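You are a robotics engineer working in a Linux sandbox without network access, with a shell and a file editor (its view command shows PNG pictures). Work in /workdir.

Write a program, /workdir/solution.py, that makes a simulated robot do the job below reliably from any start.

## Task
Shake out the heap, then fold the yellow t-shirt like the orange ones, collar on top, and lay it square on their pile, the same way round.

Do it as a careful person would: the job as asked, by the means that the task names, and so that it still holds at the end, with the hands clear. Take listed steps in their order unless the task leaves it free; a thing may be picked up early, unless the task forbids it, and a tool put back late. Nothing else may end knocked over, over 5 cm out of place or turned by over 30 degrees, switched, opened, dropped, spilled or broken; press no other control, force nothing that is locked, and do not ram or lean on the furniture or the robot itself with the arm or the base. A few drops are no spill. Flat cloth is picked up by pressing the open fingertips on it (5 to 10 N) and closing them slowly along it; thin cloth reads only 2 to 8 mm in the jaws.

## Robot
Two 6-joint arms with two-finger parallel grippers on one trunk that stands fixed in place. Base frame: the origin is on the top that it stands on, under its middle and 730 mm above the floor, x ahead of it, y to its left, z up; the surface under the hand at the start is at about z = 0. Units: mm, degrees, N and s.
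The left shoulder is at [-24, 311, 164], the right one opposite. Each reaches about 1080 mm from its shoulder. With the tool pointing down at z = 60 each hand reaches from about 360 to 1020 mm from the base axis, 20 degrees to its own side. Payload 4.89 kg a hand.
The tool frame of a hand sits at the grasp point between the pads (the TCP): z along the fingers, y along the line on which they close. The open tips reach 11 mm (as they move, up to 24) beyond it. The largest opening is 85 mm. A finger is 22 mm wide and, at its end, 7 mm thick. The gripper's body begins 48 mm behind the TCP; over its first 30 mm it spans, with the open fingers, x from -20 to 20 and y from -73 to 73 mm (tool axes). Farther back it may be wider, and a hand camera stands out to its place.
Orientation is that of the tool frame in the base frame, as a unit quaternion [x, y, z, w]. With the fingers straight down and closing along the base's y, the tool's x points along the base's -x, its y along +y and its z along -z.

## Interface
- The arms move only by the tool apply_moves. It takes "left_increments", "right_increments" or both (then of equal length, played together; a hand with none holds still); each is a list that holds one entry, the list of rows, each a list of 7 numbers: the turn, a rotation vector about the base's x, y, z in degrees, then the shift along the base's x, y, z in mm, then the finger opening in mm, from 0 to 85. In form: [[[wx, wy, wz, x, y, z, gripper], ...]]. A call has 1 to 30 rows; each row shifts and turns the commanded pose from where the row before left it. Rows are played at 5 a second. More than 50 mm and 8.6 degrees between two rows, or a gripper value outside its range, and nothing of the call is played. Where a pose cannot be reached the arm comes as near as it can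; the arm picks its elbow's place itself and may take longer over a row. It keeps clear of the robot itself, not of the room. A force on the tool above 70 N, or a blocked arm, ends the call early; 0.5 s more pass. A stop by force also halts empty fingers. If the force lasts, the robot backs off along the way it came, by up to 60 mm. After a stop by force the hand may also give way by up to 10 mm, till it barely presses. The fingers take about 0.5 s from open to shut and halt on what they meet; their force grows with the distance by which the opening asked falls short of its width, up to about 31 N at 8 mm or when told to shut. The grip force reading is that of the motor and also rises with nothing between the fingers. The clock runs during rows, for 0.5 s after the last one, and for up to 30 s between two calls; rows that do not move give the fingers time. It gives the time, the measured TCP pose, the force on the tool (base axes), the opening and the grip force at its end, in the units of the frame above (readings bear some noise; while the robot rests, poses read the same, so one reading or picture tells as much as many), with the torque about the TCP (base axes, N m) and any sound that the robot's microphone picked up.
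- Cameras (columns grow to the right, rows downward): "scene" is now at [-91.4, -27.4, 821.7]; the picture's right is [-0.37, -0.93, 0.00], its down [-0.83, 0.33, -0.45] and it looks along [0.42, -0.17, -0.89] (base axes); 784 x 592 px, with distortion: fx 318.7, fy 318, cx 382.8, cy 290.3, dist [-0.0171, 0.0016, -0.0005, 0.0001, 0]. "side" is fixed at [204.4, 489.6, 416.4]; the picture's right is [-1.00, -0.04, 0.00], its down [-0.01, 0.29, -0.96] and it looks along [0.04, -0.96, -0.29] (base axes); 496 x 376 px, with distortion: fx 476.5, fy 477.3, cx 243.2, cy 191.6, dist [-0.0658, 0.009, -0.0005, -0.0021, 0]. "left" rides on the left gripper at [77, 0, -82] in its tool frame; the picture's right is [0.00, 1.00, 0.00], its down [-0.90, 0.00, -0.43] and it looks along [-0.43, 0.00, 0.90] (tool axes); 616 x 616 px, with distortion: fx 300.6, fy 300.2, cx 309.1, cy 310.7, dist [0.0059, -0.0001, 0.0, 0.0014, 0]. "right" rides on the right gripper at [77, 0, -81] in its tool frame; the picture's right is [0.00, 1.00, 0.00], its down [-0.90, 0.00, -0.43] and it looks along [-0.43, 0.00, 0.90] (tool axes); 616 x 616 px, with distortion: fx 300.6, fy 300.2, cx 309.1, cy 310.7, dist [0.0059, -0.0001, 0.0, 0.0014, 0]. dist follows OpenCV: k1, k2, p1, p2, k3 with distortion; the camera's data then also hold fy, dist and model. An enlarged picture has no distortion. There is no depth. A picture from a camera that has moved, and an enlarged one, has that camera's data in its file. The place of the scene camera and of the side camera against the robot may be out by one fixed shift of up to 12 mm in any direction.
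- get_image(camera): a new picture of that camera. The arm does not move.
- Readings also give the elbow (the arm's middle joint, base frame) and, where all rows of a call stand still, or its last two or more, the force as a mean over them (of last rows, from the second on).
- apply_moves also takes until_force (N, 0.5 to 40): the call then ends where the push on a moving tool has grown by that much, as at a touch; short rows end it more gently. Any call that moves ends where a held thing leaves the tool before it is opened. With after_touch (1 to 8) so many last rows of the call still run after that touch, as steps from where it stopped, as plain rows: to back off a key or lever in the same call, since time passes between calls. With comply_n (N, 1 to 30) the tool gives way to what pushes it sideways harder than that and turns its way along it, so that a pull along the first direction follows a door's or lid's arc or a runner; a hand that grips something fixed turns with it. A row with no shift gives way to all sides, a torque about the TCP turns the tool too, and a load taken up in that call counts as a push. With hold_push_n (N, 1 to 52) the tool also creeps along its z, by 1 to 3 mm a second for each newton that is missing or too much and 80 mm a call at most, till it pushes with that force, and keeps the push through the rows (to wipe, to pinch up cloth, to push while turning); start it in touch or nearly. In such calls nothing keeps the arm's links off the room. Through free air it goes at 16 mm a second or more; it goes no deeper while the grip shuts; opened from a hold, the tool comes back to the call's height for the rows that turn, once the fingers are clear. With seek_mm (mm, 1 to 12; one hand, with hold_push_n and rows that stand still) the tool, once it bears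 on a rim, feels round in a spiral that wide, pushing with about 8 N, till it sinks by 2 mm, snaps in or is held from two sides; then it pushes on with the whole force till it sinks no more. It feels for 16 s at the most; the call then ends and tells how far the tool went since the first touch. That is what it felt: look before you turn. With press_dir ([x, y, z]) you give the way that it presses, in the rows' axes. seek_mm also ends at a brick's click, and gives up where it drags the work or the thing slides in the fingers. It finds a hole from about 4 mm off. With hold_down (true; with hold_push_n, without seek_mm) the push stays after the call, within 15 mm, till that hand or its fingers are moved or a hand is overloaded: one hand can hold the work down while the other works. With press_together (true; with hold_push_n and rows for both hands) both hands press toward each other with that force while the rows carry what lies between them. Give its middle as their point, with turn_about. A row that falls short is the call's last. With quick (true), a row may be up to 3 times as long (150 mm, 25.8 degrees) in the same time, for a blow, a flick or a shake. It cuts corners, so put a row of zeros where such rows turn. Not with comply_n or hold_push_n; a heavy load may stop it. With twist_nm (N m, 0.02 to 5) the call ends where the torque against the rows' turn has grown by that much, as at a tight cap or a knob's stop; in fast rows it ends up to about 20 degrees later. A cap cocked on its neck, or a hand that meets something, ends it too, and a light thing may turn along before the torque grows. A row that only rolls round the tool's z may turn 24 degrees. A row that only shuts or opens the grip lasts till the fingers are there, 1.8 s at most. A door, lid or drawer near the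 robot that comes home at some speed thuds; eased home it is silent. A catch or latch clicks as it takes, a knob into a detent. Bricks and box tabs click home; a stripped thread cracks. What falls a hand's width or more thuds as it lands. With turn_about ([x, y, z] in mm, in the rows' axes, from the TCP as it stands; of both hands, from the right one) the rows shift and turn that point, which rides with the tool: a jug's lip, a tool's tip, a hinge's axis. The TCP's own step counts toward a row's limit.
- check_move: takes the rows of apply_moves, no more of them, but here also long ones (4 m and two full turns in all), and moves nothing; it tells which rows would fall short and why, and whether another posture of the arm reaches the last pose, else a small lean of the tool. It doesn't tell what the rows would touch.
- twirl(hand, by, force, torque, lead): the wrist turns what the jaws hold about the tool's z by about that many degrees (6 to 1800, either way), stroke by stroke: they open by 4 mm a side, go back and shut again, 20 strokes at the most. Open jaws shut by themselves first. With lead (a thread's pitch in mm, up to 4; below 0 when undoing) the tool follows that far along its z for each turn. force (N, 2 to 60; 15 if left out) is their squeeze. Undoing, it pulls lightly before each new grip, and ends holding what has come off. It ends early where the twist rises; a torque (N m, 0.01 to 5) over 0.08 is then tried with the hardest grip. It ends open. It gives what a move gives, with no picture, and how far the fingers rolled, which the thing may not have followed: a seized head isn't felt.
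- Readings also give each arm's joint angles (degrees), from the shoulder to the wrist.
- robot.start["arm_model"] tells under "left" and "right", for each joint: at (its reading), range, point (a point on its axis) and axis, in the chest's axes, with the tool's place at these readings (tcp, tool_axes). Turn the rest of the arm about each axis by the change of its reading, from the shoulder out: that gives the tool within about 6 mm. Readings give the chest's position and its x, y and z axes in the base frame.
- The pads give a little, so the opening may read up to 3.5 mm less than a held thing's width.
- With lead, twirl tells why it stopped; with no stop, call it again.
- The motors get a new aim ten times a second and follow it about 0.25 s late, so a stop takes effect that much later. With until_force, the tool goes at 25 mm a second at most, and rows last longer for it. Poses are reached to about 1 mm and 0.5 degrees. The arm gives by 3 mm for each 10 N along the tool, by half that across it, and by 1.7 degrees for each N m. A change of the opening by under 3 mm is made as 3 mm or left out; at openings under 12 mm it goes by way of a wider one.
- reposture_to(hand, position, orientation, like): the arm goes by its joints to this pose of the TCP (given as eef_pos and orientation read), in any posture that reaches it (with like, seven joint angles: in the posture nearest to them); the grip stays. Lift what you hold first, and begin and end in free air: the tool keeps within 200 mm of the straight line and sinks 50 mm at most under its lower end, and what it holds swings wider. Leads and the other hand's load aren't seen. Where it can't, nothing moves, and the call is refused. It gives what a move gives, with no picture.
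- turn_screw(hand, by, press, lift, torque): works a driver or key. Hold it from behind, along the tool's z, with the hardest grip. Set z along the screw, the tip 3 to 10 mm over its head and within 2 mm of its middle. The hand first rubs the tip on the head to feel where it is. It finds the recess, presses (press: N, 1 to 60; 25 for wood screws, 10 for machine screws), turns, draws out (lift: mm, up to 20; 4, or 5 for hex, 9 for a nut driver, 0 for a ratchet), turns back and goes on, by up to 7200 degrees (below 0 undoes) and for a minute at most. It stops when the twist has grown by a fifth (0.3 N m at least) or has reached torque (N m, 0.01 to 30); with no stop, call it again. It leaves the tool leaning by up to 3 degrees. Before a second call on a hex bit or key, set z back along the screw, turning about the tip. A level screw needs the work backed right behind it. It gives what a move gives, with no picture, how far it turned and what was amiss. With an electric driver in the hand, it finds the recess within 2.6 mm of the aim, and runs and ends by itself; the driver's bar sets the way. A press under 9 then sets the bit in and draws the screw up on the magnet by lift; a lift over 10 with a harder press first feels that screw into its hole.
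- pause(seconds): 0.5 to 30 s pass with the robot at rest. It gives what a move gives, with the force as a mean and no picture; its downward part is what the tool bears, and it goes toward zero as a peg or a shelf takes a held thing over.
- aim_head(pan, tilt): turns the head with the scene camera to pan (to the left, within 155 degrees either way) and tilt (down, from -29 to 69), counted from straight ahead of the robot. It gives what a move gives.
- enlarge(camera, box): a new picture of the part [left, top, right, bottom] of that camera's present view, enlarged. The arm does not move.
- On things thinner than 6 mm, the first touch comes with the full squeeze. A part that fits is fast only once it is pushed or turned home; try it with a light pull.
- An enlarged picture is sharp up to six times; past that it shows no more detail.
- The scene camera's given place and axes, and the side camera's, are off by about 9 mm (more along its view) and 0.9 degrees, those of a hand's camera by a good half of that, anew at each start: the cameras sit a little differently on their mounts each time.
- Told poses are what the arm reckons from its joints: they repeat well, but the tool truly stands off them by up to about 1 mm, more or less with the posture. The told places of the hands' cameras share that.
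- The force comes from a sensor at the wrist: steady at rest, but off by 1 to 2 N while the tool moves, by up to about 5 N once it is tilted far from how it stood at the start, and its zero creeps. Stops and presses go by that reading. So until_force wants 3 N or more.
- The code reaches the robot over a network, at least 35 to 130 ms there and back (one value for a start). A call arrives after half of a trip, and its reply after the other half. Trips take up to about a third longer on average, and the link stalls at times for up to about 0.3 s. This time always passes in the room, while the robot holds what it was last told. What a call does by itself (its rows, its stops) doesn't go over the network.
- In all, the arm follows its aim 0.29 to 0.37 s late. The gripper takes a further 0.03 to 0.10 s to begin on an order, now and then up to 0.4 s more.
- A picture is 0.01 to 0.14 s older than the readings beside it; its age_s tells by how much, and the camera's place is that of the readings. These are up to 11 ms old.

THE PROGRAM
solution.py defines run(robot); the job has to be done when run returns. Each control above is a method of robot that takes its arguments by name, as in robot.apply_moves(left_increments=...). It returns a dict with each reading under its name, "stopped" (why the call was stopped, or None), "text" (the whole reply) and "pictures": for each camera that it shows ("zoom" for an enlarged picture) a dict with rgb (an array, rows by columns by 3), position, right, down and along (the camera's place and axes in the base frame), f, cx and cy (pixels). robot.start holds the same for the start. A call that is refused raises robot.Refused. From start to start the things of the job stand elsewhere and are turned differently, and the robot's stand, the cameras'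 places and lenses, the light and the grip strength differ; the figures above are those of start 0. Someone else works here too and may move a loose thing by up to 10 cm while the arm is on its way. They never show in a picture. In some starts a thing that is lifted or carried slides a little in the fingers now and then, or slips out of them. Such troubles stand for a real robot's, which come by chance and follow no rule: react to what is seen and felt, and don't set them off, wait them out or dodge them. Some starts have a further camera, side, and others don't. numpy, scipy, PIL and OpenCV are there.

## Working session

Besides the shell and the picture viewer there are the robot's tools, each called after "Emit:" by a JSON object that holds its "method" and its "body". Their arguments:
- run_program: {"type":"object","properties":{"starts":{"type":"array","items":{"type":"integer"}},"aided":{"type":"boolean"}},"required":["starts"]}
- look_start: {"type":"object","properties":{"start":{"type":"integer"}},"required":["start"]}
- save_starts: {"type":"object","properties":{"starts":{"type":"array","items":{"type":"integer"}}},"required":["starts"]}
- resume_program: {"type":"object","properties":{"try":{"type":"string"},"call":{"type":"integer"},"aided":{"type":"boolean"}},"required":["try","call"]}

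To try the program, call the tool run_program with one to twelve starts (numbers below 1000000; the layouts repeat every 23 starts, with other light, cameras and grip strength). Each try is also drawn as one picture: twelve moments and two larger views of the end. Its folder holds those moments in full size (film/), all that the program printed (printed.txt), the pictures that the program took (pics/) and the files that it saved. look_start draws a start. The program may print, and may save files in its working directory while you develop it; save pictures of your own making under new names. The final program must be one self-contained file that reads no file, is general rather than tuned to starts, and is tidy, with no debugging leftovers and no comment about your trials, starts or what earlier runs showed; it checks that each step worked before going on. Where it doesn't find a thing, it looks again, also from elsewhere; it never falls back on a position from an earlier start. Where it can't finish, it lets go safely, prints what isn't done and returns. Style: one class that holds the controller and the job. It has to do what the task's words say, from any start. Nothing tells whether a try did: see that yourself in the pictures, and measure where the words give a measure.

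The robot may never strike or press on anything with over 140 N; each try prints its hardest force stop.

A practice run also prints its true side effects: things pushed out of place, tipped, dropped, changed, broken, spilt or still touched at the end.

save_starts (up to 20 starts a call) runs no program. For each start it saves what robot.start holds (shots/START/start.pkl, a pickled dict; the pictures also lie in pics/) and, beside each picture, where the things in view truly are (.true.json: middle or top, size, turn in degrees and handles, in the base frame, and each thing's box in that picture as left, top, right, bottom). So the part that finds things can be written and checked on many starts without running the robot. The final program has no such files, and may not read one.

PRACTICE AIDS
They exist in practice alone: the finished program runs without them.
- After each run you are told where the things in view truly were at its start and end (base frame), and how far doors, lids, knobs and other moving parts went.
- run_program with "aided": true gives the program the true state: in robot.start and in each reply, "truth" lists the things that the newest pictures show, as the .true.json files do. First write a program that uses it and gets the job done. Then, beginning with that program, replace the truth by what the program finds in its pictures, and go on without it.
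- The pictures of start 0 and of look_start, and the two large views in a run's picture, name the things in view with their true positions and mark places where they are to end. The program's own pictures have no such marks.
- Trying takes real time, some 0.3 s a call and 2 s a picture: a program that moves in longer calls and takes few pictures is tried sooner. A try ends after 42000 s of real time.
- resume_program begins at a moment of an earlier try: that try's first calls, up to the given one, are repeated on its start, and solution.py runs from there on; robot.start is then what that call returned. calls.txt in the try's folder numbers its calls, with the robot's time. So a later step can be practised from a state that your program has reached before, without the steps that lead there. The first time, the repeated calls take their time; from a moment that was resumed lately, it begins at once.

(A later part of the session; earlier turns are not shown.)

```bash
cd /workdir; cat dev/survey.py dev/match.py; cat dev/log.py dev/e8.py dev/build.py dev/m.sh
```

```text
    # ---------------------------------------------------------------- the room

    def table_edge(self, pictures, axis, sign, across):
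        """Where the wood ends and a wall begins, along a base axis."""
        scores = []
        for picture in pictures:
            logs, known = self.top_view(picture)
            hue = 2.5 * logs[..., 1] - 1.5 * logs[..., 0] - logs[..., 2]
            lane = (self.map_xy[..., 1 - axis] > across[0]) & (self.map_xy[..., 1 - axis] < across[1])
            hue = np.where(known & lane & (hue < 0.4), hue, np.nan)
            step = np.roll(hue, 6 * sign, axis) - np.roll(hue, -6 * sign, axis)
            line = np.roll(logs[..., 1], -5 * sign, axis) - logs[..., 1]
            scores.append(np.clip(step, -0.2, 0.2) + 0.15 * np.clip(line, 0, 0.4))
        scores = np.concatenate(scores, 1 - axis)
        profile = np.nansum(scores, 1 - axis) / np.maximum(np.isfinite(scores).sum(1 - axis), 60)
        places = self.map_xy[:, 0, 0] if axis == 0 else self.map_xy[0, :, 1]
        profile[sign * places < 400] = 0
        if profile.max() < 0.06:
            raise Trouble("the edge of the table is not in view")
        near = (np.abs(places - places[profile.argmax()]) < 20) & (profile > 0.6 * profile.max())
        return float(np.average(places[near], weights=profile[near]))

    def find_walls(self, pictures):
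        self.wall_x = self.table_edge(pictures, 0, 1, (-520, 150))
        self.wall_y = self.table_edge(pictures, 1, -1, (220, self.wall_x - 30))

    def find_pile(self, picture):
        """Middle, heading of the collar end and size (length, width) of the top orange shirt."""
        colours = self.colours(picture, PILE_TOP - 9)
        orange = self.morph(colours["orange"], cv2.MORPH_OPEN, 7)
        lit = self.hull(self.largest(self.morph(orange, cv2.MORPH_CLOSE, 9)))
        reddish = self.morph(colours["reddish"], cv2.MORPH_OPEN, 3) & self.morph(lit, cv2.MORPH_DILATE, 61)
        pile = self.filled(self.largest(lit | reddish))
        inside = self.morph(pile, cv2.MORPH_ERODE, 21)
        sun, hills = colours["white"] & inside, colours["green"] & inside
        hidden = self.morph(pile, cv2.MORPH_DILATE, 5) & ~colours["known"]
        if pile.sum() * MAP_STEP ** 2 < 25000 or min(sun.sum(), hills.sum()) < 50 or hidden.sum() > 30:
            raise Trouble("the pile is not in full view")
        collar = heading(self.map_xy[sun].mean(0) - self.map_xy[hills].mean(0))
        return self.fit_box(pile, collar)

    def fit_box(self, mask, guess):
        """Middle, heading and size of the rectangle that fits a mask's straight sides best."""
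        edge = self.outline(mask)
        best = None
        for angle in guess + np.arange(-15, 15.1, 0.5):
            frame = turned(angle)
            local = edge @ frame.T
            low, high = np.percentile(local, [2, 98], axis=0)
            middle, sides, error = (low + high) / 2, np.zeros((2, 2)), 0.0
            for axis in (0, 1):
                straight = np.abs(local[:, 1 - axis] - middle[1 - axis]) < 0.4 * (high - low)[1 - axis]
                for end, half in enumerate((local[:, axis] < middle[axis], local[:, axis] >= middle[axis])):
                    values = np.append(local[straight & half, axis], (low, high)[end][axis])
                    sides[end, axis] = np.median(values)
                    error += np.abs(values - sides[end, axis]).mean()
            if best is None or error < best[0]:
                best = error, sides.mean(0) @ frame, float(wrap(angle)), sides[1] - sides[0]
        return best[1:]

    def find_other_heap(self, picture):
        blue = self.largest(self.morph(self.colours(picture, 20.0)["blue"] & (self.map_xy[..., 1] < self.wall_y + 1200),
                                       cv2.MORPH_OPEN, 7))
        if blue.sum() * MAP_STEP ** 2 > 8000:
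            middle, radius = cv2.minEnclosingCircle(self.outline(blue).astype(np.float32))
            self.obstacles["other heap"] = (np.array(middle), 0.9 * radius, 125.0)

    # ---------------------------------------------------------------- the shirt's pattern

    @staticmethod
    def frame(origin, angle):
        """Origin and the rows across, along of a shirt whose collar points to this heading."""
        return np.asarray(origin, float), np.stack([direction(angle - 90), direction(angle)])

    @staticmethod
    def pattern_outline(spacing=6.0):
        """Points round the flat shirt and their outward normals."""
        corners = np.vstack([PATTERN, PATTERN[-2:0:-1] * [-1, 1]])
        points, normals = [], []
        for a, b in zip(corners, np.roll(corners, -1, 0)):
            count = round(np.linalg.norm(b - a) / spacing)
            points.extend(a + np.outer((np.arange(count) + 0.5) / count, b - a))
            normals.extend([unit([b[1] - a[1], a[0] - b[0]])] * count)
        return np.array(points), np.array(normals)

    @staticmethod
    def kinks(line, span):
        """Corners of a closed line and the directions in which they point."""
        back, ahead = unit(np.roll(line, span, 0) - line), unit(np.roll(line, -span, 0) - line)
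        sharp = (back * ahead).sum(1)
        peaks = (sharp > -0.75) & (sharp == ndimage.maximum_filter1d(sharp, span + 3, mode="wrap"))
        return line[peaks], -unit(back + ahead)[peaks]

    def settle(self, distance, pivot, turn, local, facing, schedule):
        """Slide and turn copies of some pattern points, given as complex numbers, onto the outline nearby."""
        slope = -unit(np.stack(np.gradient(distance), -1)) @ [1, 1j]
        for width, reach in schedule:
            arm = turn * local
            cells = np.rint(self.to_map(np.stack([(pivot + arm).real, (pivot + arm).imag], -1))).astype(int)
            cells = np.clip(cells[..., 1], 0, MAP_SHAPE[0] - 1), np.clip(cells[..., 0], 0, MAP_SHAPE[1] - 1)
            error, normal = distance[cells], turn * facing
            fits = ((slope[cells] * normal.conj()).real > 0.85) * np.exp(-(error / width) ** 2) * (np.abs(local) < reach)
            rates = np.stack([normal.real, normal.imag, (1j * arm * normal.conj()).real / 100], -1)
            weighted = np.swapaxes(rates * fits[..., None], 1, 2)
            step = -np.linalg.solve(weighted @ rates + 0.3 * np.eye(3), weighted @ error[..., None])
            pivot, turn = pivot + step[:, 0] + 1j * step[:, 1], turn * np.exp(0.01j * step[:, 2])
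        return pivot, turn, fits

    def match_pattern(self, mask):
        """Where the flat shirt's outline runs along most of the outline that is seen."""
        inside = mask.astype(np.uint8)
        distance = MAP_STEP * (cv2.distanceTransform(1 - inside, cv2.DIST_L2, 5) - cv2.distanceTransform(inside, cv2.DIST_L2, 5))
        distance = cv2.GaussianBlur(distance, (0, 0), 1.2)
        outline, normals = self.pattern_outline()
        points = outline @ [1, 1j]
        own, own_way = (a @ [1, 1j] for a in self.kinks(outline, 4))
        seen, seen_way = (a @ [1, 1j] for a in self.kinks(self.outline(mask), 11))
        if not len(seen):
            return None
        turn = (seen_way[:, None, None] / own_way[:, None] * np.exp([-0.2j, 0.2j])).reshape(-1, 1)
        local = points - np.tile(np.repeat(own, 2), len(seen))[:, None]
        pivot, turn, fits = self.settle(distance, np.repeat(seen, 2 * len(own))[:, None], turn, local, normals @ [1, 1j],
                                        ((14, 110), (12, 160), (12, 250), (10, 600), (8, 600), (7, 600), (7, 600)))
        origin = pivot + turn * (local[:, :1] - points[0])
        cloth = (self.map_xy[::8, ::8][mask[::8, ::8]] @ [1, 1j] - origin) / turn
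        across, along = np.abs(cloth.real), cloth.imag
        covered = ((along > -10) & (along < 495 - 0.5 * np.maximum(across - 70, 0))
                   & (across < np.where(along > 260, 285, 185))).mean(1)
        scores = 6 * fits @ np.where(outline[:, 1] > 255, 1.3, 0.7) + 500 * (covered - 1)
        best = scores.argmax()
        return dict(frame=self.frame([origin[best, 0].real, origin[best, 0].imag], np.angle(turn[best, 0], deg=True) + 90),
                    score=scores[best], points=outline, normals=normals, fits=fits[best] > 0.3, distance=distance)

    def refit(self, match, place, low, high):
        """Where a place of the pattern lies by the outline within a box alone: the frame there, and how well it fits."""
        origin, axes = match["frame"]
        part = self.within(match, low, high)
        steps = np.array([-20.0, 0.0, 20.0])
        start = (origin + place @ axes) @ [1, 1j]
        pivot = (start + steps[:, None] + 1j * steps).reshape(-1, 1)
        pivot, turn, fits = self.settle(match["distance"], pivot, np.full_like(pivot, axes[0] @ [1, 1j]),
                                        (match["points"][part] - place) @ [1, 1j], match["normals"][part] @ [1, 1j],
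                                        [(width, 600) for width in (16, 12, 10, 8, 6, 6, 6)])
        best = np.argmax(fits.mean(1) - np.abs(pivot[:, 0] - start) / 250)
        return self.frame([pivot[best, 0].real, pivot[best, 0].imag], np.angle(turn[best, 0], deg=True) + 90), fits[best].mean()

    @staticmethod
    def within(match, low, high):
        return ((match["points"] >= np.minimum(low, high)) & (match["points"] <= np.maximum(low, high))).all(1)

    def find_tips(self, mask):
        """Points of the outline that stick out: (place, way out, the share of a disc round it that is cloth)."""
        disc = cv2.getStructuringElement(cv2.MORPH_ELLIPSE, (31, 31)).astype(np.float32)
        edge, cloth = self.outline(mask), self.map_xy[mask]
        cols, rows = np.rint(self.to_map(edge)).astype(int).T
        fills = cv2.filter2D(mask.astype(np.float32), -1, disc / disc.sum())[rows, cols]
        fills = ndimage.gaussian_filter1d(fills, 1.5, mode="wrap")
        peaks = (fills < 0.39) & (fills == ndimage.minimum_filter1d(fills, 31, mode="wrap"))
        return [(tip, unit(tip - cloth[np.linalg.norm(cloth - tip, axis=1) < 45].mean(0)), fill)
                for tip, fill in zip(edge[peaks], fills[peaks])]

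    def find_corner(self, mask, match, kind, side):
        """The tip that sticks out where a corner of the pattern belongs: (place, way out, how sure), or None."""
        origin, axes = match["frame"]
        corner, outward = np.multiply(CORNERS[kind], [side, 1])
        seen = max(match["fits"][self.within(match, corner - 90, corner + 90)].mean(), 0.6)
        tips = [(tip, out, seen - np.linalg.norm(tip - origin - corner @ axes) / 260 - 0.15 * (1 - out @ (outward @ axes)))
                for tip, out, _ in self.find_tips(mask)]
        return max((tip for tip in tips if tip[2] > 0.1), key=lambda tip: tip[2], default=None)

import time, traceback, json
class Logged(ShirtFolder):
    z_depth=2.; taper=7.; waist_inset=42.; pile_lead=55.; end_shift=5.; waist_shift=3.; inward=5.; lay_speed=200.; sink=18.; redo_until=0.
    def note(self,*a):
        with open('log.txt','a') as f: print(*[np.round(x,2).tolist() if isinstance(x,(np.ndarray,float,np.floating)) else x for x in a],file=f)
    n=0
    def call(self,name,**k):
        t=time.time(); r=super().call(name,**k); self.n+=1
        o={a:b for a,b in k.items() if 'increments' not in a and a!='quick'}
        rows=[len(b[0]) for a,b in k.items() if 'increments' in a][:1]
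        text=[l for l in r.get('text','').split('\n') if l and not l.startswith(('left','right','clock','chest','head pan','truth'))]
        self.note(f"#{self.n} t={r.get('clock')} real={time.time()-t:.0f} {name} {rows} {o}", 'STOP '+str(r['stopped']) if r.get('stopped') else '', ' | '.join(text)[:400] if name=='apply_moves' else '')
        if name=='apply_moves':
            for h in HANDS:
                if h+'_increments' in k: self.note('     ',h,self.pose(h).round().astype(int).tolist(),'F',self.force(h),'gap',self.gap(h))
        if r.get('truth') and name=='get_image':
            self.note('   truth',json.dumps([{a:b for a,b in t.items() if a!='box'} for t in r['truth'] if 'shirt' in t['name']],separators=(',',':')))
        return r
    def check_gaps(self,hand,gaps,rows):
        if gaps.min()<5:
            i=gaps.argmin(); k=int(np.argmin([p[i].min() for p in self.parts])); name=(['joint','wallx','wally','table','self','mast']+list(self.obstacles)+['arm'])[k]; j=int(self.parts[k][i].argmin())
            self.note('      tight',hand,round(float(gaps.min())),name,divmod(j,18) if name=='arm' else divmod(j,10) if name=='self' else j,'row',int(i),'of',len(rows),rows[i].round().astype(int).tolist())
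        super().check_gaps(hand,gaps,rows)
    plans=[]
    def plan(self,routes):
        p=super().plan(routes); self.plans.append({h:(p[h][:,:6] if h in p else self.pose(h)[None]).round(1).tolist() for h in HANDS}); return p
    def match_pattern(self,mask):
        m=super().match_pattern(mask)
        if m: self.note('match',round(m['score']),m['frame'][0].round(),round(heading(m['frame'][1][1]),1))
        return m
    def side_grasps(self,mask,match,side):
        r=super().side_grasps(mask,match,side)
        if r: self.note('side',side,r[0].place.round(),r[1].place.round(),r[2],r[3])
        return r
    def pinch(self,grasps,*a,**k):
        self.note('pinch',{h:g.place.round().tolist() for h,g in grasps.items()}); super().pinch(grasps,*a,**k)
    def hang(self,*a):
        r=super().hang(*a); self.note('span',r); return r
    def find_pile(self,p):
        r=super().find_pile(p); self.note('pile',*r); return r
    def align_camera(self,h):
        super().align_camera(h); self.note('camera',h,self.camera_error[h])
    def shake_and_string_out(self):
        r=super().shake_and_string_out(); self.note('trailing',*r); return r
for _n in ('shake_out','lay_out','fold_sides','stack','set_down','check_pile'):
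    def _w(self,*a,_n=_n): self.note('==',_n,self.state['clock']); return getattr(ShirtFolder,_n)(self,*a)
    setattr(Logged,_n,_w)

class Enough(Exception): pass
class Exp(Logged):
    def pic(self,c): return self.call('get_image',camera=c)['pictures'][c]
    def views(self):
        self.pic('scene')
        if 'side' in self.robot.start['pictures']: self.pic('side')
    def shake_out(self,*a):
        if self.state['clock']>135: raise Enough()
        super().shake_out(*a)
    def lay_out(self,*a):
        if self.state['clock']>175: raise Enough()
        super().lay_out(*a)
    def carry(self,path):
        super().carry(path)
        if path[0].inward is not None: self.views()
    def fold_sides(self,hold):
        super().fold_sides(hold); self.views()
    def set_down(self):
        self.views(); super().set_down()
def run(robot):
    f=Exp(robot); sid=start_id(robot.start); f.note('START',sid,VARIANTS.get(sid))
    for k,v in VARIANTS.get(sid,{}).items(): setattr(f,k,v)
    try:
        f.call('aim_head',pan=0,tilt=60)
        f.run(); print('end',f.state['clock'])
    except Exception as e:
        f.note(traceback.format_exc()); print('FAIL',f.state.get('clock'),repr(e)[:100])
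    f.views()
    json.dump(f.plans,open('plans.json','w')); f.plans.clear()
VARIANTS={}
import sys
parts=sys.argv[2:]
open(sys.argv[1],'w').write(''.join(open(f'/workdir/dev/{p}.py').read() for p in parts))
#!/bin/bash
# usage: m.sh EXP starts...
cd /workdir; e=$1; shift
python3 dev/build.py tmp/sol.py head ctl survey match job log ids $e && echo "$@" | tr ' ' '\n' | OMP_NUM_THREADS=1 OPENBLAS_NUM_THREADS=1 xargs -P2 -I{} python3 dev/runmock.py tmp/sol.py {}
```

```bash
cd /workdir; python3 dev/build.py tmp/sol.py head ctl survey match job log ids e8 && cd tmp && cat plan2.py && time python3 plan2.py 0 2 6 9 20 8 22 17 13 11 18 21 1 4; cat ../dev/layouts.json | head -c 3000
```

```text
from late2 import *
for s in sys.argv[1:]:
  for ang in (-90,):
    r=Mock(int(s)); f=m.Exp(r); notes=[]; f.plans.clear()
    f.note=lambda *a: notes.append(' '.join(str(np.round(x,1).tolist() if isinstance(x,(np.ndarray,float,np.floating)) else x) for x in a))
    out=''
    try:
        f.survey(); half=f.fold_lines()["right"]-3
        place(r,np.array([r.wx-np.clip(r.wx-420,80,115)-half,f.work_y()-12*np.sign(ang)*-1]),ang,half); f.sides_folded=True
        f.plans.clear(); done=f.next_step(); P=max(f.plans,key=lambda p:len(p['left'])); L,Rr=np.array(P['left']),np.array(P['right'])
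        line=np.degrees(np.arctan2(*(L-Rr)[:,1::-1].T)); U=np.c_[np.cos(np.radians(line)),np.sin(np.radians(line))]
        idx=[0,5,9,13,-9,-6,-4,-1]
        for h,A,sd in(('L',L,1),('R',Rr,-1)):
            out+=f"\n     {h} in {np.round(-sd*(A[idx,4:6]*U[idx]).sum(1)).astype(int).tolist()} fwd {np.round((A[idx,4]*U[idx,1]-A[idx,5]*U[idx,0])).astype(int).tolist()} skew {np.round((A[idx,3]-line[idx]+90)%180-90).astype(int).tolist()}"
        f.measure=lambda *a:(f.pile[0],f.pile[1],f.pile[2]+[12,8],np.zeros((2,2)),np.zeros(2)); f.check_pile()
    except m.Trouble as e: notes.append('TROUBLE '+str(e))
    print(s,ang,*[n.strip()[:100].replace('np.float64','') for n in notes if n.startswith(('TROU','      tight','waist','reach'))],out,sep=' | ',flush=True)
0 | -90 | waist 1201.2 [0, 15] | reach [88.4, 74.2] | 
     L in [0, 4, 5, 5, 5, 4, 3, 0] fwd [0, 2, 0, 0, 0, 5, 14, 15] skew [0, 0, 0, 0, 0, 0, 0, 0]
     R in [15, 19, 20, 20, 20, 19, 17, 15] fwd [0, 0, 0, 0, 0, 5, 14, 15] skew [0, 0, 0, 0, 0, 0, 0, 0]
2 | -90 | waist 2570.3 [0, 15] | reach [73.2, 85.8] | 
     L in [0, 4, 5, 5, 5, 4, 2, 0] fwd [0, 8, 0, 0, 0, 5, 14, 15] skew [0, 0, 0, 0, 0, 0, 0, 0]
     R in [15, 19, 20, 20, 20, 19, 17, 15] fwd [0, 0, 0, 0, 0, 5, 14, 15] skew [0, 0, 0, 0, 0, 0, 0, 0]
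6 | -90 | waist 3665.2 [-10, 25] | reach [92.6, 77.0] | 
     L in [-10, -6, -5, -5, -5, -6, -17, -30] fwd [0, 0, 0, 0, 0, 3, 4, 5] skew [0, 0, 0, 0, 0, 0, 0, 0]
     R in [25, 29, 30, 29, 30, 29, 37, 45] fwd [0, 0, 0, 0, 0, 5, 14, 5] skew [0, 0, 0, 0, 0, 0, 0, 0]
9 | -90 | waist 508.7 [0, 20] | reach [80.2, 76.8] | 
     L in [0, 4, 5, 5, 5, 3, -7, -12] fwd [0, 0, 0, 0, 0, 3, 6, 8] skew [0, 0, 0, 0, 0, 0, 0, 0]
     R in [20, 24, 25, 24, 25, 24, 23, 30] fwd [0, 0, 0, 0, 0, 5, 14, 18] skew [0, 0, 0, 0, 0, 0, 0, 0]
20 | -90 | waist 1224.2 [-5, 25] | reach [80.1, 79.9] | 
     L in [-5, -1, 0, 0, 0, -1, -11, -16] fwd [0, 0, 0, 0, 0, 2, 4, -2] skew [0, 0, 0, 0, 0, 0, 0, 0]
     R in [25, 29, 30, 29, 30, 29, 27, 35] fwd [0, 0, 0, 0, 0, 5, 14, 16] skew [0, 0, 0, 0, 0, 0, 0, 0]
8 | -90 | waist 2501.9 [-10, 25] | reach [82.7, 80.7] | 
     L in [-10, -6, -5, -5, -5, -6, -15, -27] fwd [0, 0, 0, 0, 0, 5, 13, 4] skew [0, 0, 0, 0, 0, 0, 0, 0]
     R in [25, 29, 30, 30, 30, 29, 30, 42] fwd [0, 0, 0, 0, 0, 5, 14, 4] skew [0, 0, 0, 0, 0, 0, 0, 0]
22 | -90 | waist 501.4 [0, 20] | reach [91.9, 81.0] | 
     L in [0, 4, 5, 5, 5, 4, 0, -10] fwd [0, 0, 0, 0, 0, 5, 14, 17] skew [0, 0, 0, 0, 0, 0, 0, 0]
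     R in [20, 24, 25, 24, 25, 24, 22, 20] fwd [0, 0, 0, 0, 0, 5, 14, 15] skew [0, 0, 0, 0, 0, 0, 0, 0]
17 | -90 | waist 1259.2 [-5, 20] | reach [71.4, 76.6] | 
     L in [-5, -1, 0, 0, 0, -1, -5, -15] fwd [0, 0, 0, 0, 0, 5, 13, 14] skew [0, 0, 0, 0, 0, 0, 0, 0]
     R in [20, 24, 25, 25, 25, 24, 25, 29] fwd [0, 0, 0, 0, 0, 5, 14, 7] skew [0, 0, 0, 0, 0, 0, 0, 0]
13 | -90 | waist 7136.9 [-5, 20] | reach [76.8, 85.1] | 
     L in [-5, -1, 0, 0, 0, -8, -20, -35] fwd [0, 0, 0, 0, 0, 5, 15, 17] skew [0, 0, 0, 0, 0, 0, 0, 0]
     R in [20, 24, 25, 25, 25, 24, 33, 51] fwd [0, 0, 0, 0, 0, 2, 4, -1] skew [0, 0, 0, 0, 0, 0, 0, 0]
11 | -90 | waist 6825.8 [-5, 20] | reach [109.8, 82.4] | 
     L in [-5, -1, 0, 0, 0, -8, -20, -24] fwd [0, 0, 0, 0, 0, 5, 15, 26] skew [0, 0, 0, 0, 0, 0, 0, 0]
     R in [20, 24, 25, 25, 25, 24, 31, 32] fwd [0, 0, 0, 0, 0, 3, 2, -12] skew [0, 0, 0, 0, 0, 0, 0, 0]
18 | -90 | waist 8521.9 [-5, 20] | reach [81.8, 70.8] | 
     L in [-5, -1, 0, 0, 0, -8, -20, -25] fwd [0, 0, 0, 0, 0, 5, 14, 25] skew [0, 0, 0, 0, 0, 0, 0, 0]
     R in [20, 24, 25, 25, 25, 24, 30, 30] fwd [0, 0, 0, 0, 0, 3, 1, -12] skew [0, 0, 0, 0, 0, 0, 0, 0]
21 | -90 | waist 8843.5 [-5, 20] | reach [91.0, 73.5] | 
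     L in [-5, -1, 0, 0, 0, -8, -20, -35] fwd [0, 0, 0, 0, 0, 5, 6, 15] skew [0, 0, 0, 0, 0, 0, 0, 0]
     R in [20, 24, 25, 25, 25, 24, 32, 50] fwd [0, 0, 0, 0, 0, 5, 6, -5] skew [0, 0, 0, 0, 0, 0, 0, 0]
1 | -90 | waist 32230.2 [-5, 10] | reach [97.1, 76.5] | 
     L in [-5, -1, 0, 0, 0, -11, -20, -25] fwd [0, 10, 0, 0, 0, 15, 23, 24] skew [0, 0, 0, 0, 0, 0, 0, 0]
     R in [10, 14, 15, 15, 15, 13, 19, 19] fwd [0, 0, 0, 0, 0, -15, -24, -35] skew [0, 0, 0, 0, 0, 0, 0, 0]
4 | -90 | waist 30770.5 [-5, 10] | tight right -1 self (7, 0) row 11 of 12 [277, -216, 7, 0, 10, 0, 60] | tight right -3 self (7, 0) row 0 of 35 [277, -216, 2, 0, 10, 0, 0] | reach [97.5, 75.0] | 
     L in [-5, -1, 0, 0, 0, -8, -13, -15] fwd [0, 10, 0, 0, 2, 22, 24, 25] skew [0, 0, 0, 0, 0, 0, 0, 0]
     R in [10, 14, 15, 15, 15, 14, 12, 0] fwd [0, -2, 0, 0, 0, -5, -16, -32] skew [0, 0, 0, 0, 0, 0, 0, 0]
{"0": {"wall": [650.0, -660.0], "heap": [283.0, -137.0], "type": "A", "pile": [248.0, 127.0, 2.0]}, "1": {"wall": [500.0, -710.0], "heap": [113.0, -169.0], "type": "B", "pile": [65, 215, -2]}, "2": {"wall": [650.0, -660.0], "heap": [263.0, -119.0], "type": "B", "pile": [274.0, 109.0, 2.0]}, "3": {"wall": [650.0, -660.0], "heap": [263.0, -119.0], "type": "B", "pile": [232.0, 190.0, 0.0]}, "4": {"wall": [500.0, -710.0], "heap": [113.0, -169.0], "type": "B", "pile": [60, 200, 0]}, "5": {"wall": [650.0, -660.0], "heap": [283.0, -137.0], "type": "A", "pile": [241.0, 142.0, 8.0]}, "6": {"wall": [650.0, -660.0], "heap": [283.0, -137.0], "type": "A", "pile": [193, 220, 0]}, "7": {"wall": [650.0, -660.0], "heap": [263.0, -119.0], "type": "B", "pile": [207, 169, 3]}, "8": {"wall": [650.0, -660.0], "heap": [263.0, -119.0], "type": "B", "pile": [230.0, 216.0, -4.0]}, "9": {"wall": [650.0, -660.0], "heap": [283.0, -137.0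], "type": "A", "pile": [226, 205, 15]}, "10": {"wall": [650.0, -660.0], "heap": [283.0, -137.0], "type": "A", "pile": [244.0, 128.0, 0.0]}, "11": {"wall": [600.0, -710.0], "heap": [233.0, -187.0], "type": "A", "pile": [135, 210, 3]}, "12": {"wall": [650.0, -660.0], "heap": [283.0, -137.0], "type": "A", "pile": [237, 152, 2]}, "13": {"wall": [600.0, -610.0], "heap": [233.0, -87.0], "type": "A", "pile": [160, 215, 3]}, "14": {"wall": [650.0, -660.0], "heap": [283.0, -137.0], "type": "A", "pile": [267.0, 136.0, -1.0]}, "15": {"wall": [650.0, -660.0], "heap": [283.0, -137.0], "type": "A", "pile": [217, 193, 3]}, "16": {"wall": [650.0, -660.0], "heap": [283.0, -137.0], "type": "A", "pile": [225.0, 174.0, 1.0]}, "17": {"wall": [650.0, -660.0], "heap": [263.0, -119.0], "type": "B", "pile": [236.0, 183.0, -6.0]}, "18": {"wall": [600.0, -710.0], "heap": [213.0, -169.0], "type": "B", "pile": [140, 210, 0]}, "19": {"wall": [600.0, -710.0], "heap": [233.0, -187.0], "type": "A", "pile": [140, 210, 0]}, "20": {"wall": [650.0, -660.0], "heap": [263.0, -119.0], "type": "B", "pile": [218.0, 207.0, 4.0]}, "21": {"wall": [600.0, -610.0], "heap": [213.0, -69.0], "type": "B", "pile": [160, 215, 0]}, "22": {"wall": [650.0, -610.0], "heap": [283.0, -87.0], "type": "A", "pile": [219.0, 180.0, 9.0]}}
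real	0m30.985s
user	0m30.610s
sys	0m1.128s
```

```bash
cd /workdir; cat dev/mock.py dev/runmock.py tmp/common.py; cat tmp/holds.py
```

```text
"""Rough local stand-in for the robot: PBD single-sheet cloth, flat-shaded pictures. Only for catching bugs."""
import numpy as np, cv2, pickle, json, time, os, math
from scipy.spatial.transform import Rotation as Rot
import sys; sys.path.insert(0,'/workdir/tmp')
from geo import project, ray
HALF=[(0,0),(168,0),(175,286),(216,266),(279,352),(220,400),(156,436),(74,468),(60,481),(0,471)]
POLY=np.array(HALF+[(-a,b) for a,b in HALF[::-1][1:-1]],np.float32)
class Refused(Exception): pass
class Cloth:
    def __init__(s,h=22.):
        from scipy.spatial import Delaunay
        pts=[]
        for a,b in zip(POLY,np.roll(POLY,-1,0)):
            n=max(1,round(np.linalg.norm(b-a)/h)); pts+=[a+(b-a)*i/n for i in range(n)]
        for j,v in enumerate(np.arange(0,500,h*.866)):
            for u in np.arange(-300,300,h)+h/2*(j%2):
                if cv2.pointPolygonTest(POLY,(float(u),float(v)),True)>h*.55: pts.append((u,v))
        s.uv=np.array(pts,float); T=Delaunay(s.uv).simplices
        ar=lambda t:(s.uv[t[1]]-s.uv[t[0]])[0]*(s.uv[t[2]]-s.uv[t[0]])[1]-(s.uv[t[1]]-s.uv[t[0]])[1]*(s.uv[t[2]]-s.uv[t[0]])[0]
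        s.T=np.array([t if ar(t)>0 else t[::-1] for t in T if cv2.pointPolygonTest(POLY,tuple(map(float,s.uv[t].mean(0))),True)>1])
        E={}
        for t in s.T:
            for i in range(3): E.setdefault(tuple(sorted((t[i],t[(i+1)%3]))),[]).append(t[(i+2)%3])
        s.E=np.array(list(E)); s.L=np.linalg.norm(s.uv[s.E[:,0]]-s.uv[s.E[:,1]],axis=1)
        import scipy.sparse as sp
        n=len(s.uv); m=len(s.E)
        s.D=sp.csr_matrix((np.r_[np.ones(m),-np.ones(m)],(np.r_[np.arange(m),np.arange(m)],np.r_[s.E[:,0],s.E[:,1]])),shape=(m,n))
        r=[];c=[];v=[];k=0
        for e,o in E.items():
            if len(o)==2:
                ids=[*e,*o]; w=np.linalg.svd(np.vstack([s.uv[ids].T-s.uv[ids].mean(0)[:,None],np.ones(4)]))[2][-1]
                r+=[k]*4;c+=ids;v+=list(w);k+=1
        B=sp.csr_matrix((v,(r,c)),shape=(k,n)); s.K=(B.T@B).tocsr()
        s.mu=0.7; s.damp=0.975; s.dt=1/100; s.ks=60.; s.kb=0.25; s.pins={}; s.fac={}
        s.key=[int(np.argmin(np.linalg.norm(s.uv-p,axis=1))) for p in [(-168,0),(168,0),(-279,352),(279,352),(0,471)]]
        s.layer=np.zeros(n); s.t=0
    def solver(s,ids):
        import scipy.sparse as sp, scipy.sparse.linalg as sl
        k=tuple(ids)
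        if k not in s.fac:
            d=np.ones(len(s.uv)); d[list(ids)]+=300
            s.fac={k:sl.splu((sp.diags(d)+s.ks*s.D.T@s.D+s.kb*s.K).tocsc())}
        return s.fac[k]
    def step(s,targets,floor,wx,wy):
        s.t+=s.dt; x0=s.x; s.v*=s.damp; s.v[:,2]-=9810*s.dt
        y=x0+s.v*s.dt; ids=[i for h in s.pins for i in s.pins[h][0]]; S=s.solver(ids); x=y.copy(); f=floor(x0)+2
        ext=np.zeros_like(x) if not hasattr(s,'ext') else s.ext
        for it in range(6):
            d=s.D@x; d*=(s.L/np.maximum(np.linalg.norm(d,axis=1),1e-6))[:,None]
            rhs=y+s.ks*(s.D.T@d)+ext
            for h,(I,off) in s.pins.items(): rhs[I]+=300*(targets[h]+off)
            x=S.solve(rhs)
            ext[:,2]=np.maximum(ext[:,2]+(f-x[:,2]),0)
            t=ext[:,:2]-(x-x0)[:,:2]; n=np.linalg.norm(t,axis=1); ext[:,:2]=t*np.minimum(1,s.mu*ext[:,2]/np.maximum(n,1e-9))[:,None]
        s.ext=ext; x[:,0]=np.minimum(x[:,0],wx-2); x[:,1]=np.maximum(x[:,1],wy+2); x[:,2]=np.maximum(x[:,2],f-3)
        s.v=(x-x0)/s.dt; s.x=x; up=x[:,2]>f+12; s.layer[up]=s.t
class Mock:
    Refused=Refused
    def __init__(s,start,out=None,aided=True,seed=0,slips=()):
        s.out=out; s.aided=aided; s.n=0; s.rng=np.random.default_rng(seed+start); s.slips=list(slips)
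        if out: os.makedirs(out,exist_ok=True); os.system(f'rm -f {out}/*.png')
        s.start=pickle.load(open(f'/workdir/shots/{start}/start.pkl','rb')); st=s.start
        s.L=json.load(open('/workdir/dev/layouts.json'))[str(start%23)]
        s.wx,s.wy=s.L['wall']; s.p={};s.R={};s.g={};s.mount={}; s.clock=0.
        for h in('left','right'):
            s.p[h]=np.array(st[h+'_eef_pos']); s.R[h]=Rot.from_quat(st[h+'_orientation']).as_matrix(); s.g[h]=85.
            c=st['pictures'][h]; s.mount[h]={k:s.R[h].T@(c[k]-(s.p[h] if k=='position' else 0)) for k in('position','right','down','along')}
        c=s.c=Cloth(); hc=np.array(s.L['heap']); a=s.rng.uniform(0,6.28)
        q=(c.uv-[0,235])@np.array([[np.cos(a),np.sin(a)],[-np.sin(a),np.cos(a)]])
        c.x=np.c_[q*0.38+hc,45+40*np.sin(q[:,0]/22)*np.cos(q[:,1]/25)]; c.v=np.zeros_like(c.x); s.asleep=True; s.rest=0
        s.F={h:np.zeros(3) for h in s.p}
        if aided: s.start['truth']=s.truth()
    def floor(s,x):
        px,py,a=s.L['pile']; a=np.radians(a); d=x[:,:2]-[px,py]; u=d@[np.cos(a),np.sin(a)]; v=d@[-np.sin(a),np.cos(a)]
        return 47*np.clip(np.minimum(135-abs(u),120-abs(v))/14,0,1)
    def truth(s):
        c=s.c; k=c.x[c.key].round().tolist(); px,py,a=s.L['pile']
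        return [dict(name='yellow t-shirt',centre=c.x.mean(0).round().tolist(),own_corners=k[:4],neck=k[4],lies_open=0.5),dict(name='folded orange t-shirt',centre=[px,py,37],yaw=a-90,size=[215,244,21])]
    def tip(s,h): return s.p[h]+24*s.R[h][:,2]
    def read(s,stopped=None):
        r=dict(stopped=stopped,text='',clock=round(s.clock,1),pictures={})
        for h in s.p:
            r[h+'_eef_pos']=s.p[h].round(1).tolist(); r[h+'_orientation']=Rot.from_matrix(s.R[h]).as_quat().round(3).tolist(); r[h+'_force']=s.F[h].tolist()
            r[h+'_finger_gap']=max(s.g[h],3.5) if h in s.c.pins else s.g[h]; r[h+'_grasp_force']=20. if s.g[h]<1 else 0.
        return r
    def sim(s,T,a=None):
        c=s.c; b={h:s.tip(h) for h in s.p}; a=a or b; n=round(T/c.dt); s.clock+=T
        if c.pins: s.asleep=False; s.rest=0
        if s.asleep: return
        for i in range(n): c.step({h:a[h]+(b[h]-a[h])*(i+1)/n for h in b},s.floor,s.wx,s.wy)
        s.rest+=T
        if s.rest>1.2: s.asleep=True; c.v*=0
    def apply_moves(s,left_increments=None,right_increments=None,quick=False,until_force=None,hold_push_n=None,press_dir=None,**kw):
        rows={h:np.array(r[0],float) for h,r in(('left',left_increments),('right',right_increments)) if r is not None}
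        n={len(r) for r in rows.values()}; k=3 if quick else 1
        assert len(n)==1 and 1<=max(n)<=30 and not(quick and hold_push_n)
        for r in rows.values():
            assert np.isfinite(r).all()
            if np.linalg.norm(r[:,:3],axis=1).max()>8.6*k or np.linalg.norm(r[:,3:6],axis=1).max()>50*k or r[:,6].min()<0 or r[:,6].max()>85: raise Refused('row too long')
        stopped=None; c=s.c
        for i in range(max(n)):
            a={h:s.tip(h) for h in s.p}; T=0.2
            for h,r in rows.items():
                s.p[h]=s.p[h]+r[i,3:6]; R=Rot.from_rotvec(r[i,:3],degrees=True).as_matrix(); s.R[h]=R@s.R[h]
                if h in c.pins: c.pins[h]=(c.pins[h][0],c.pins[h][1]@R.T)
                if hold_push_n: s.p[h][2]-=np.clip(s.tip(h)[2]-s.floor(s.tip(h)[None])[0]-2,0,4)
                if until_force: T=max(T,np.linalg.norm(r[i,3:6])/25)
                if r[i,6]<1 and s.g[h]>=1:
                    t=s.tip(h); d=c.x-t; I=np.where((np.hypot(d[:,0],d[:,1])<21)&(d[:,2]>-(25 if t[2]<100 else 10))&(d[:,2]<60))[0]
                    if len(I): c.pins[h]=(I,d[I]*[1,1,0])
                if r[i,6]>8: c.pins.pop(h,None)
                if not r[i,:6].any() and r[i,6]!=s.g[h]: T=0.5
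                s.g[h]=r[i,6]
            s.sim(T,a)
            if s.slips and s.clock>s.slips[0] and c.pins and c.x[:,2].max()>150:
                s.slips.pop(0); c.pins.pop(list(c.pins)[0]); stopped='the held thing left the tool'; break
            if until_force and len(c.pins)==2:
                (I,o),(J,p)=c.pins['left'],c.pins['right']
                if (np.linalg.norm(c.x[I][:,None]-c.x[J],axis=-1)-np.linalg.norm(c.uv[I][:,None]-c.uv[J],axis=-1)).max()>4: stopped='touch'; break
        s.sim(0.5); s.n+=1
        return s.read(stopped)
    def pause(s,seconds): s.sim(seconds); s.n+=1; return s.read()
    def aim_head(s,pan,tilt): s.sim(1.); s.n+=1; return s.read()
    def check_move(s,**k): return s.read()
    def render(s,cam):
        p=dict(s.start['pictures'][cam])
        if cam in s.p:
            for k,v in s.mount[cam].items(): p[k]=s.R[cam]@v+(s.p[cam] if k=='position' else 0)
        H,W=p['rgb'].shape[:2]; im=np.zeros((H,W,3),np.uint8); im[:]=(150,130,100)
        def poly(P,col,sub=1):
            P=np.array(P,float)
            if sub>1: P=np.vstack([a+(b-a)*np.arange(sub)[:,None]/sub for a,b in zip(P,np.roll(P,-1,0))])
            q=P-p['position']; z=q@p['along']; P=P[z>0.35*np.linalg.norm(q,axis=1)]
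            if len(P)>2: cv2.fillPoly(im,[(project(p,P)*8).astype(np.int32)],col,shift=3)
        for i in range(8):
            for j in range(12):
                x0,y0=s.wx-93.75*i,s.wy+100*j; poly([(x0,y0,0),(x0-94,y0,0),(x0-94,y0+100,0),(x0,y0+100,0)],(125,92,72))
        px,py,a=s.L['pile']; a=np.radians(a); M=np.array([[np.cos(a),np.sin(a)],[-np.sin(a),np.cos(a)]])
        def pp(P,z,col): poly(np.c_[np.array(P)@M+[px,py],np.full(len(P),z)],col,6)
        box=lambda a,b:[(a,b),(a,-b),(-a,-b),(-a,b)]; circ=lambda x,y,r:[(x+r*np.cos(t),y+r*np.sin(t)) for t in np.arange(0,6.28,.4)]
        pp(box(150,125),6,(215,215,215))
        for z in(10,20,30,40): pp(box(115,103),z,(205,125,78))
        pp(circ(-10,0,30),45,(240,238,235)); pp([(-20,0),(-90,55),(-90,-55)],45,(85,112,90))
        for z,r in((0,125),(60,90),(110,40)): poly([(*q,z) for q in circ(s.wx-148,s.wy+993,r)],(70,90,130))
        c=s.c; X=c.x[c.T]; nrm=np.cross(X[:,1]-X[:,0],X[:,2]-X[:,0]); front=((p['position']-X[:,0])*nrm).sum(1)>0
        fl=s.floor(c.x); order=np.argsort(np.maximum((c.x[:,2]-fl)[c.T].mean(1),12)*1e3+c.layer[c.T].mean(1))
        U=(project(p,c.x)*8).astype(np.int32); ok=((c.x-p['position'])@p['along']>30)[c.T].all(1); m=c.uv[c.T].mean(1)
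        for t in order:
            if not ok[t]: continue
            col=(190,160,72)
            if front[t]:
                if np.hypot(m[t,0],m[t,1]-338)<30: col=(240,238,235)
                elif 267<m[t,1]<335-abs(m[t,0])*1.15: col=(85,112,90)
            cv2.fillConvexPoly(im,U[c.T[t]],col,shift=3)
        for h in s.p:
            for k in np.arange(8,260,14):
                for side in(-1,1):
                    q=s.tip(h)-s.R[h][:,2]*(k+(10 if s.g[h]>70 else 0))+s.R[h][:,1]*side*((s.g[h]/2+5) if k<90 else 15); z=(q-p['position'])@p['along']
                    if z>45: cv2.circle(im,tuple(project(p,q).astype(int).tolist()),int(p['f']*(9 if k<100 else 30)/z),(35,34,33),-1)
        p['rgb']=np.clip(im+s.rng.normal(0,2,im.shape),0,255).astype(np.uint8); return p
    def get_image(s,camera):
        p=s.render(camera); s.n+=1; s.clock+=0.1; r=s.read(); r['pictures']={camera:p}
        if s.aided: r['truth']=s.truth()
        if s.out: cv2.imwrite(f'{s.out}/{s.n:03d}_{camera}.png',p['rgb'][:,:,::-1])
        return r
    def enlarge(s,camera,box):
        r=s.get_image(camera); r['pictures']={'zoom':r['pictures'][camera]}; return r
import sys,os,importlib.util,time
sys.path[:0]=['/workdir/dev','/workdir/tmp']
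from mock import Mock
spec=importlib.util.spec_from_file_location('sol',sys.argv[1]); m=importlib.util.module_from_spec(spec); spec.loader.exec_module(m)
for a in sys.argv[2:]:
    s,_,seed=a.partition(':'); out=f'/workdir/tmp/mock{s}'; r=Mock(int(s),out,seed=int(seed or 0)); os.chdir(out)
    if os.path.exists('log.txt'): os.remove('log.txt')
    t=time.time(); print(a,end=' '); m.run(r); print('   real',round(time.time()-t),'clock',round(r.clock))
import sys,importlib.util,json,pickle,glob,re,numpy as np,cv2
sys.path[:0]=['/workdir/dev','/workdir/tmp']
from geo import *; from mont import mont; from looks import events
spec=importlib.util.spec_from_file_location('sol','/workdir/tmp/sol.py'); m=importlib.util.module_from_spec(spec); spec.loader.exec_module(m)
LAY=json.load(open('/workdir/dev/layouts.json'))
class R:
    def __init__(s,k): s.start=pickle.load(open(f'/workdir/shots/{k if k<26 else k%23}/start.pkl','rb'))
def folder(k):
    f=m.ShirtFolder(R(k)); f.note=lambda *a:None; f.wall_x,f.wall_y=LAY[str(k%23)]['wall']
    for a,b in vars(m.Logged).items():
        if isinstance(b,(int,float)): setattr(f,a,b)
    return f
def pic(e):
    p=load_pic(e['file']); p['last_row']=455; return p
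def showmap(f,im,xr,yr):
    (c0,r0),(c1,r1)=f.to_map([[xr[1],yr[1]],[xr[0],yr[0]]]).astype(int); return im[max(r0,0):r1,max(c0,0):c1]
from common import *
def fold(s):
    f=folder(int(s)); L=LAY[str(int(s)%23)]; f.pile=(np.array(L['pile'][:2],float),L['pile'][2],np.array([230,202.])); f.obstacles['pile']=(f.pile[0],145.,47.); return f
if __name__=='__main__':
    ims=[];lab=[];xr=(80,680);yr=(-680,200); P=lambda p:(int((yr[1]-p[1])/1.6),int((xr[1]-p[0])/1.6))
    for run in sys.argv[1].split(','):
      for d in sorted(glob.glob(f'/workdir/runs/{run}_start*')):
        s=d.split('start')[-1]; f=fold(s)
        for e in events(d):
            if e['cam']!='right' or not e['file'] or not any(n.startswith('match') for n in e['notes']): continue
            p=load_pic(e['file']); p['last_row']=440
            try: mask,motif=f.find_shirt(p,4.)
            except m.Trouble as t: print(s,e['t'],t); continue
            match=f.match_pattern(mask)
            if not match or not float(sys.argv[2])<=match['score']<float(sys.argv[3]): continue
            h=f.side_hold(mask,match); im=ortho(p,4,xr,yr,1.6,False); o,A=match['frame']
            for q,ok in zip(o+match['points']@A,match['fits']): cv2.circle(im,P(q),2,(0,255,0) if ok else (0,0,200),-1)
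            face=(np.linalg.norm(f.map_xy[motif]-o-325*A[1],axis=1)<90).sum(); t=''
            if h:
                poses=f.pinch_poses(h.grasps,0.)[0]
                for k,g in h.grasps.items():
                    cv2.circle(im,P(g.place),9,(0,0,255) if k=='right' else (255,0,0),3); c=m.direction(poses[k][3]+90)*30; cv2.line(im,P(g.place-c),P(g.place+c),(255,255,255),2)
                    t+=str(int(np.argmin(np.abs(np.array(g.yaws)-poses[k][3]))//2))
            ims.append(im); lab.append(f"{s} t{e['t']:.0f} {match['score']:.0f} {h and (int(h[1]),h[2])} f{face} r{t}")
    mont(ims,'/workdir/tmp/m1.png',7,280,lab)
```

```bash
cd /workdir; time bash dev/m.sh e8 0 13 1 2; for s in 0 13 1 2; do echo "--- $s"; grep -E "^==|TROU|tight|Error|trailing|hold |box|waist|packet|camera " tmp/mock$s/log.txt | cut -c1-170 | head -40; done
```

```text
13 FAIL 142.2 Enough()
   real 13 clock 142
0 FAIL 143.5 Enough()
   real 13 clock 144
2 FAIL 135.7 Enough()
   real 11 clock 136
1 FAIL 182.5 Enough()
   real 14 clock 183
--- 0
camera left [0.2, 0.04]
camera right [-0.0, 0.22]
== shake_out 12.4
trailing [322.0, -134.0] [-0.92, 0.39] 436.44
trailing [418.0, -136.0] [-0.95, 0.3] 402.28
trailing [388.0, -142.0] [-0.25, 0.97] 404.57
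trailing [480.0, -136.0] [-0.33, 0.95] 392.69
trailing [422.0, -98.0] [-0.86, 0.51] 438.51
== lay_out 80.9
== shake_out 91.0
trailing [614.0, -10.0] [0.08, 1.0] 527.65
== lay_out 106.1
== shake_out 116.8
trailing [588.0, -24.0] [-0.1, 0.99] 509.34
== lay_out 133.2
--- 13
camera left [0.24, -0.2]
camera right [0.42, 0.08]
== shake_out 12.6
trailing [524.0, -28.0] [0.8, 0.6] 462.99
trailing [406.0, -68.0] [-0.46, 0.89] 421.11
trailing [406.0, -80.0] [-0.2, 0.98] 409.16
trailing [522.0, -76.0] [0.6, 0.8] 415.22
trailing [524.0, -50.0] [0.77, 0.64] 441.21
== lay_out 82.9
== shake_out 93.0
trailing [522.0, -6.0] [0.65, 0.76] 484.48
== lay_out 107.2
      tight right -2 mast 14 row 0 of 19 [342, -441, 390, 23, 20, -10, 0]
== shake_out 117.1
trailing [524.0, 24.0] [0.85, 0.53] 514.49
== lay_out 131.7
--- 1
camera left [0.03, 0.06]
camera right [0.11, 0.27]
== shake_out 13.2
TROUBLE the right hand holds no cloth
== set_down 18.2
== shake_out 21.6
trailing [418.0, -96.0] [0.75, 0.66] 486.87
trailing [364.0, -84.0] [-0.63, 0.78] 495.7
trailing [394.0, -98.0] [0.29, 0.96] 482.63
== lay_out 65.3
== shake_out 75.6
trailing [302.0, -116.0] [-0.56, 0.83] 467.53
trailing [304.0, -120.0] [-0.05, 1.0] 463.41
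trailing [422.0, -122.0] [0.56, 0.83] 461.55
== lay_out 117.9
== shake_out 127.2
trailing [352.0, -114.0] [0.36, 0.93] 465.81
trailing [420.0, -104.0] [0.68, 0.74] 479.19
trailing [362.0, -118.0] [-0.28, 0.96] 461.7
== lay_out 169.0
hold (False, -1) False
--- 2
camera right [0.23, -0.19]
== shake_out 10.8
trailing [450.0, -114.0] [0.11, 0.99] 424.93
trailing [464.0, -40.0] [-0.3, 0.95] 497.14
trailing [490.0, -70.0] [-0.44, 0.9] 465.73
== lay_out 53.8
== shake_out 64.1
trailing [638.0, -72.0] [0.75, 0.66] 482.53
trailing [472.0, -138.0] [-0.52, 0.86] 398.84
trailing [544.0, -154.0] [0.27, 0.96] 383.61
trailing [640.0, -192.0] [0.8, 0.6] 369.49
trailing [378.0, -154.0] [-0.79, 0.61] 401.75
TROUBLE the shirt stays tangled
== set_down 133.7
real	0m27.148s
user	0m48.658s
sys	0m1.904s
```

```bash
cd /workdir/tmp; python3 holds.py 010 380 2000
```

```text
(no output)
```

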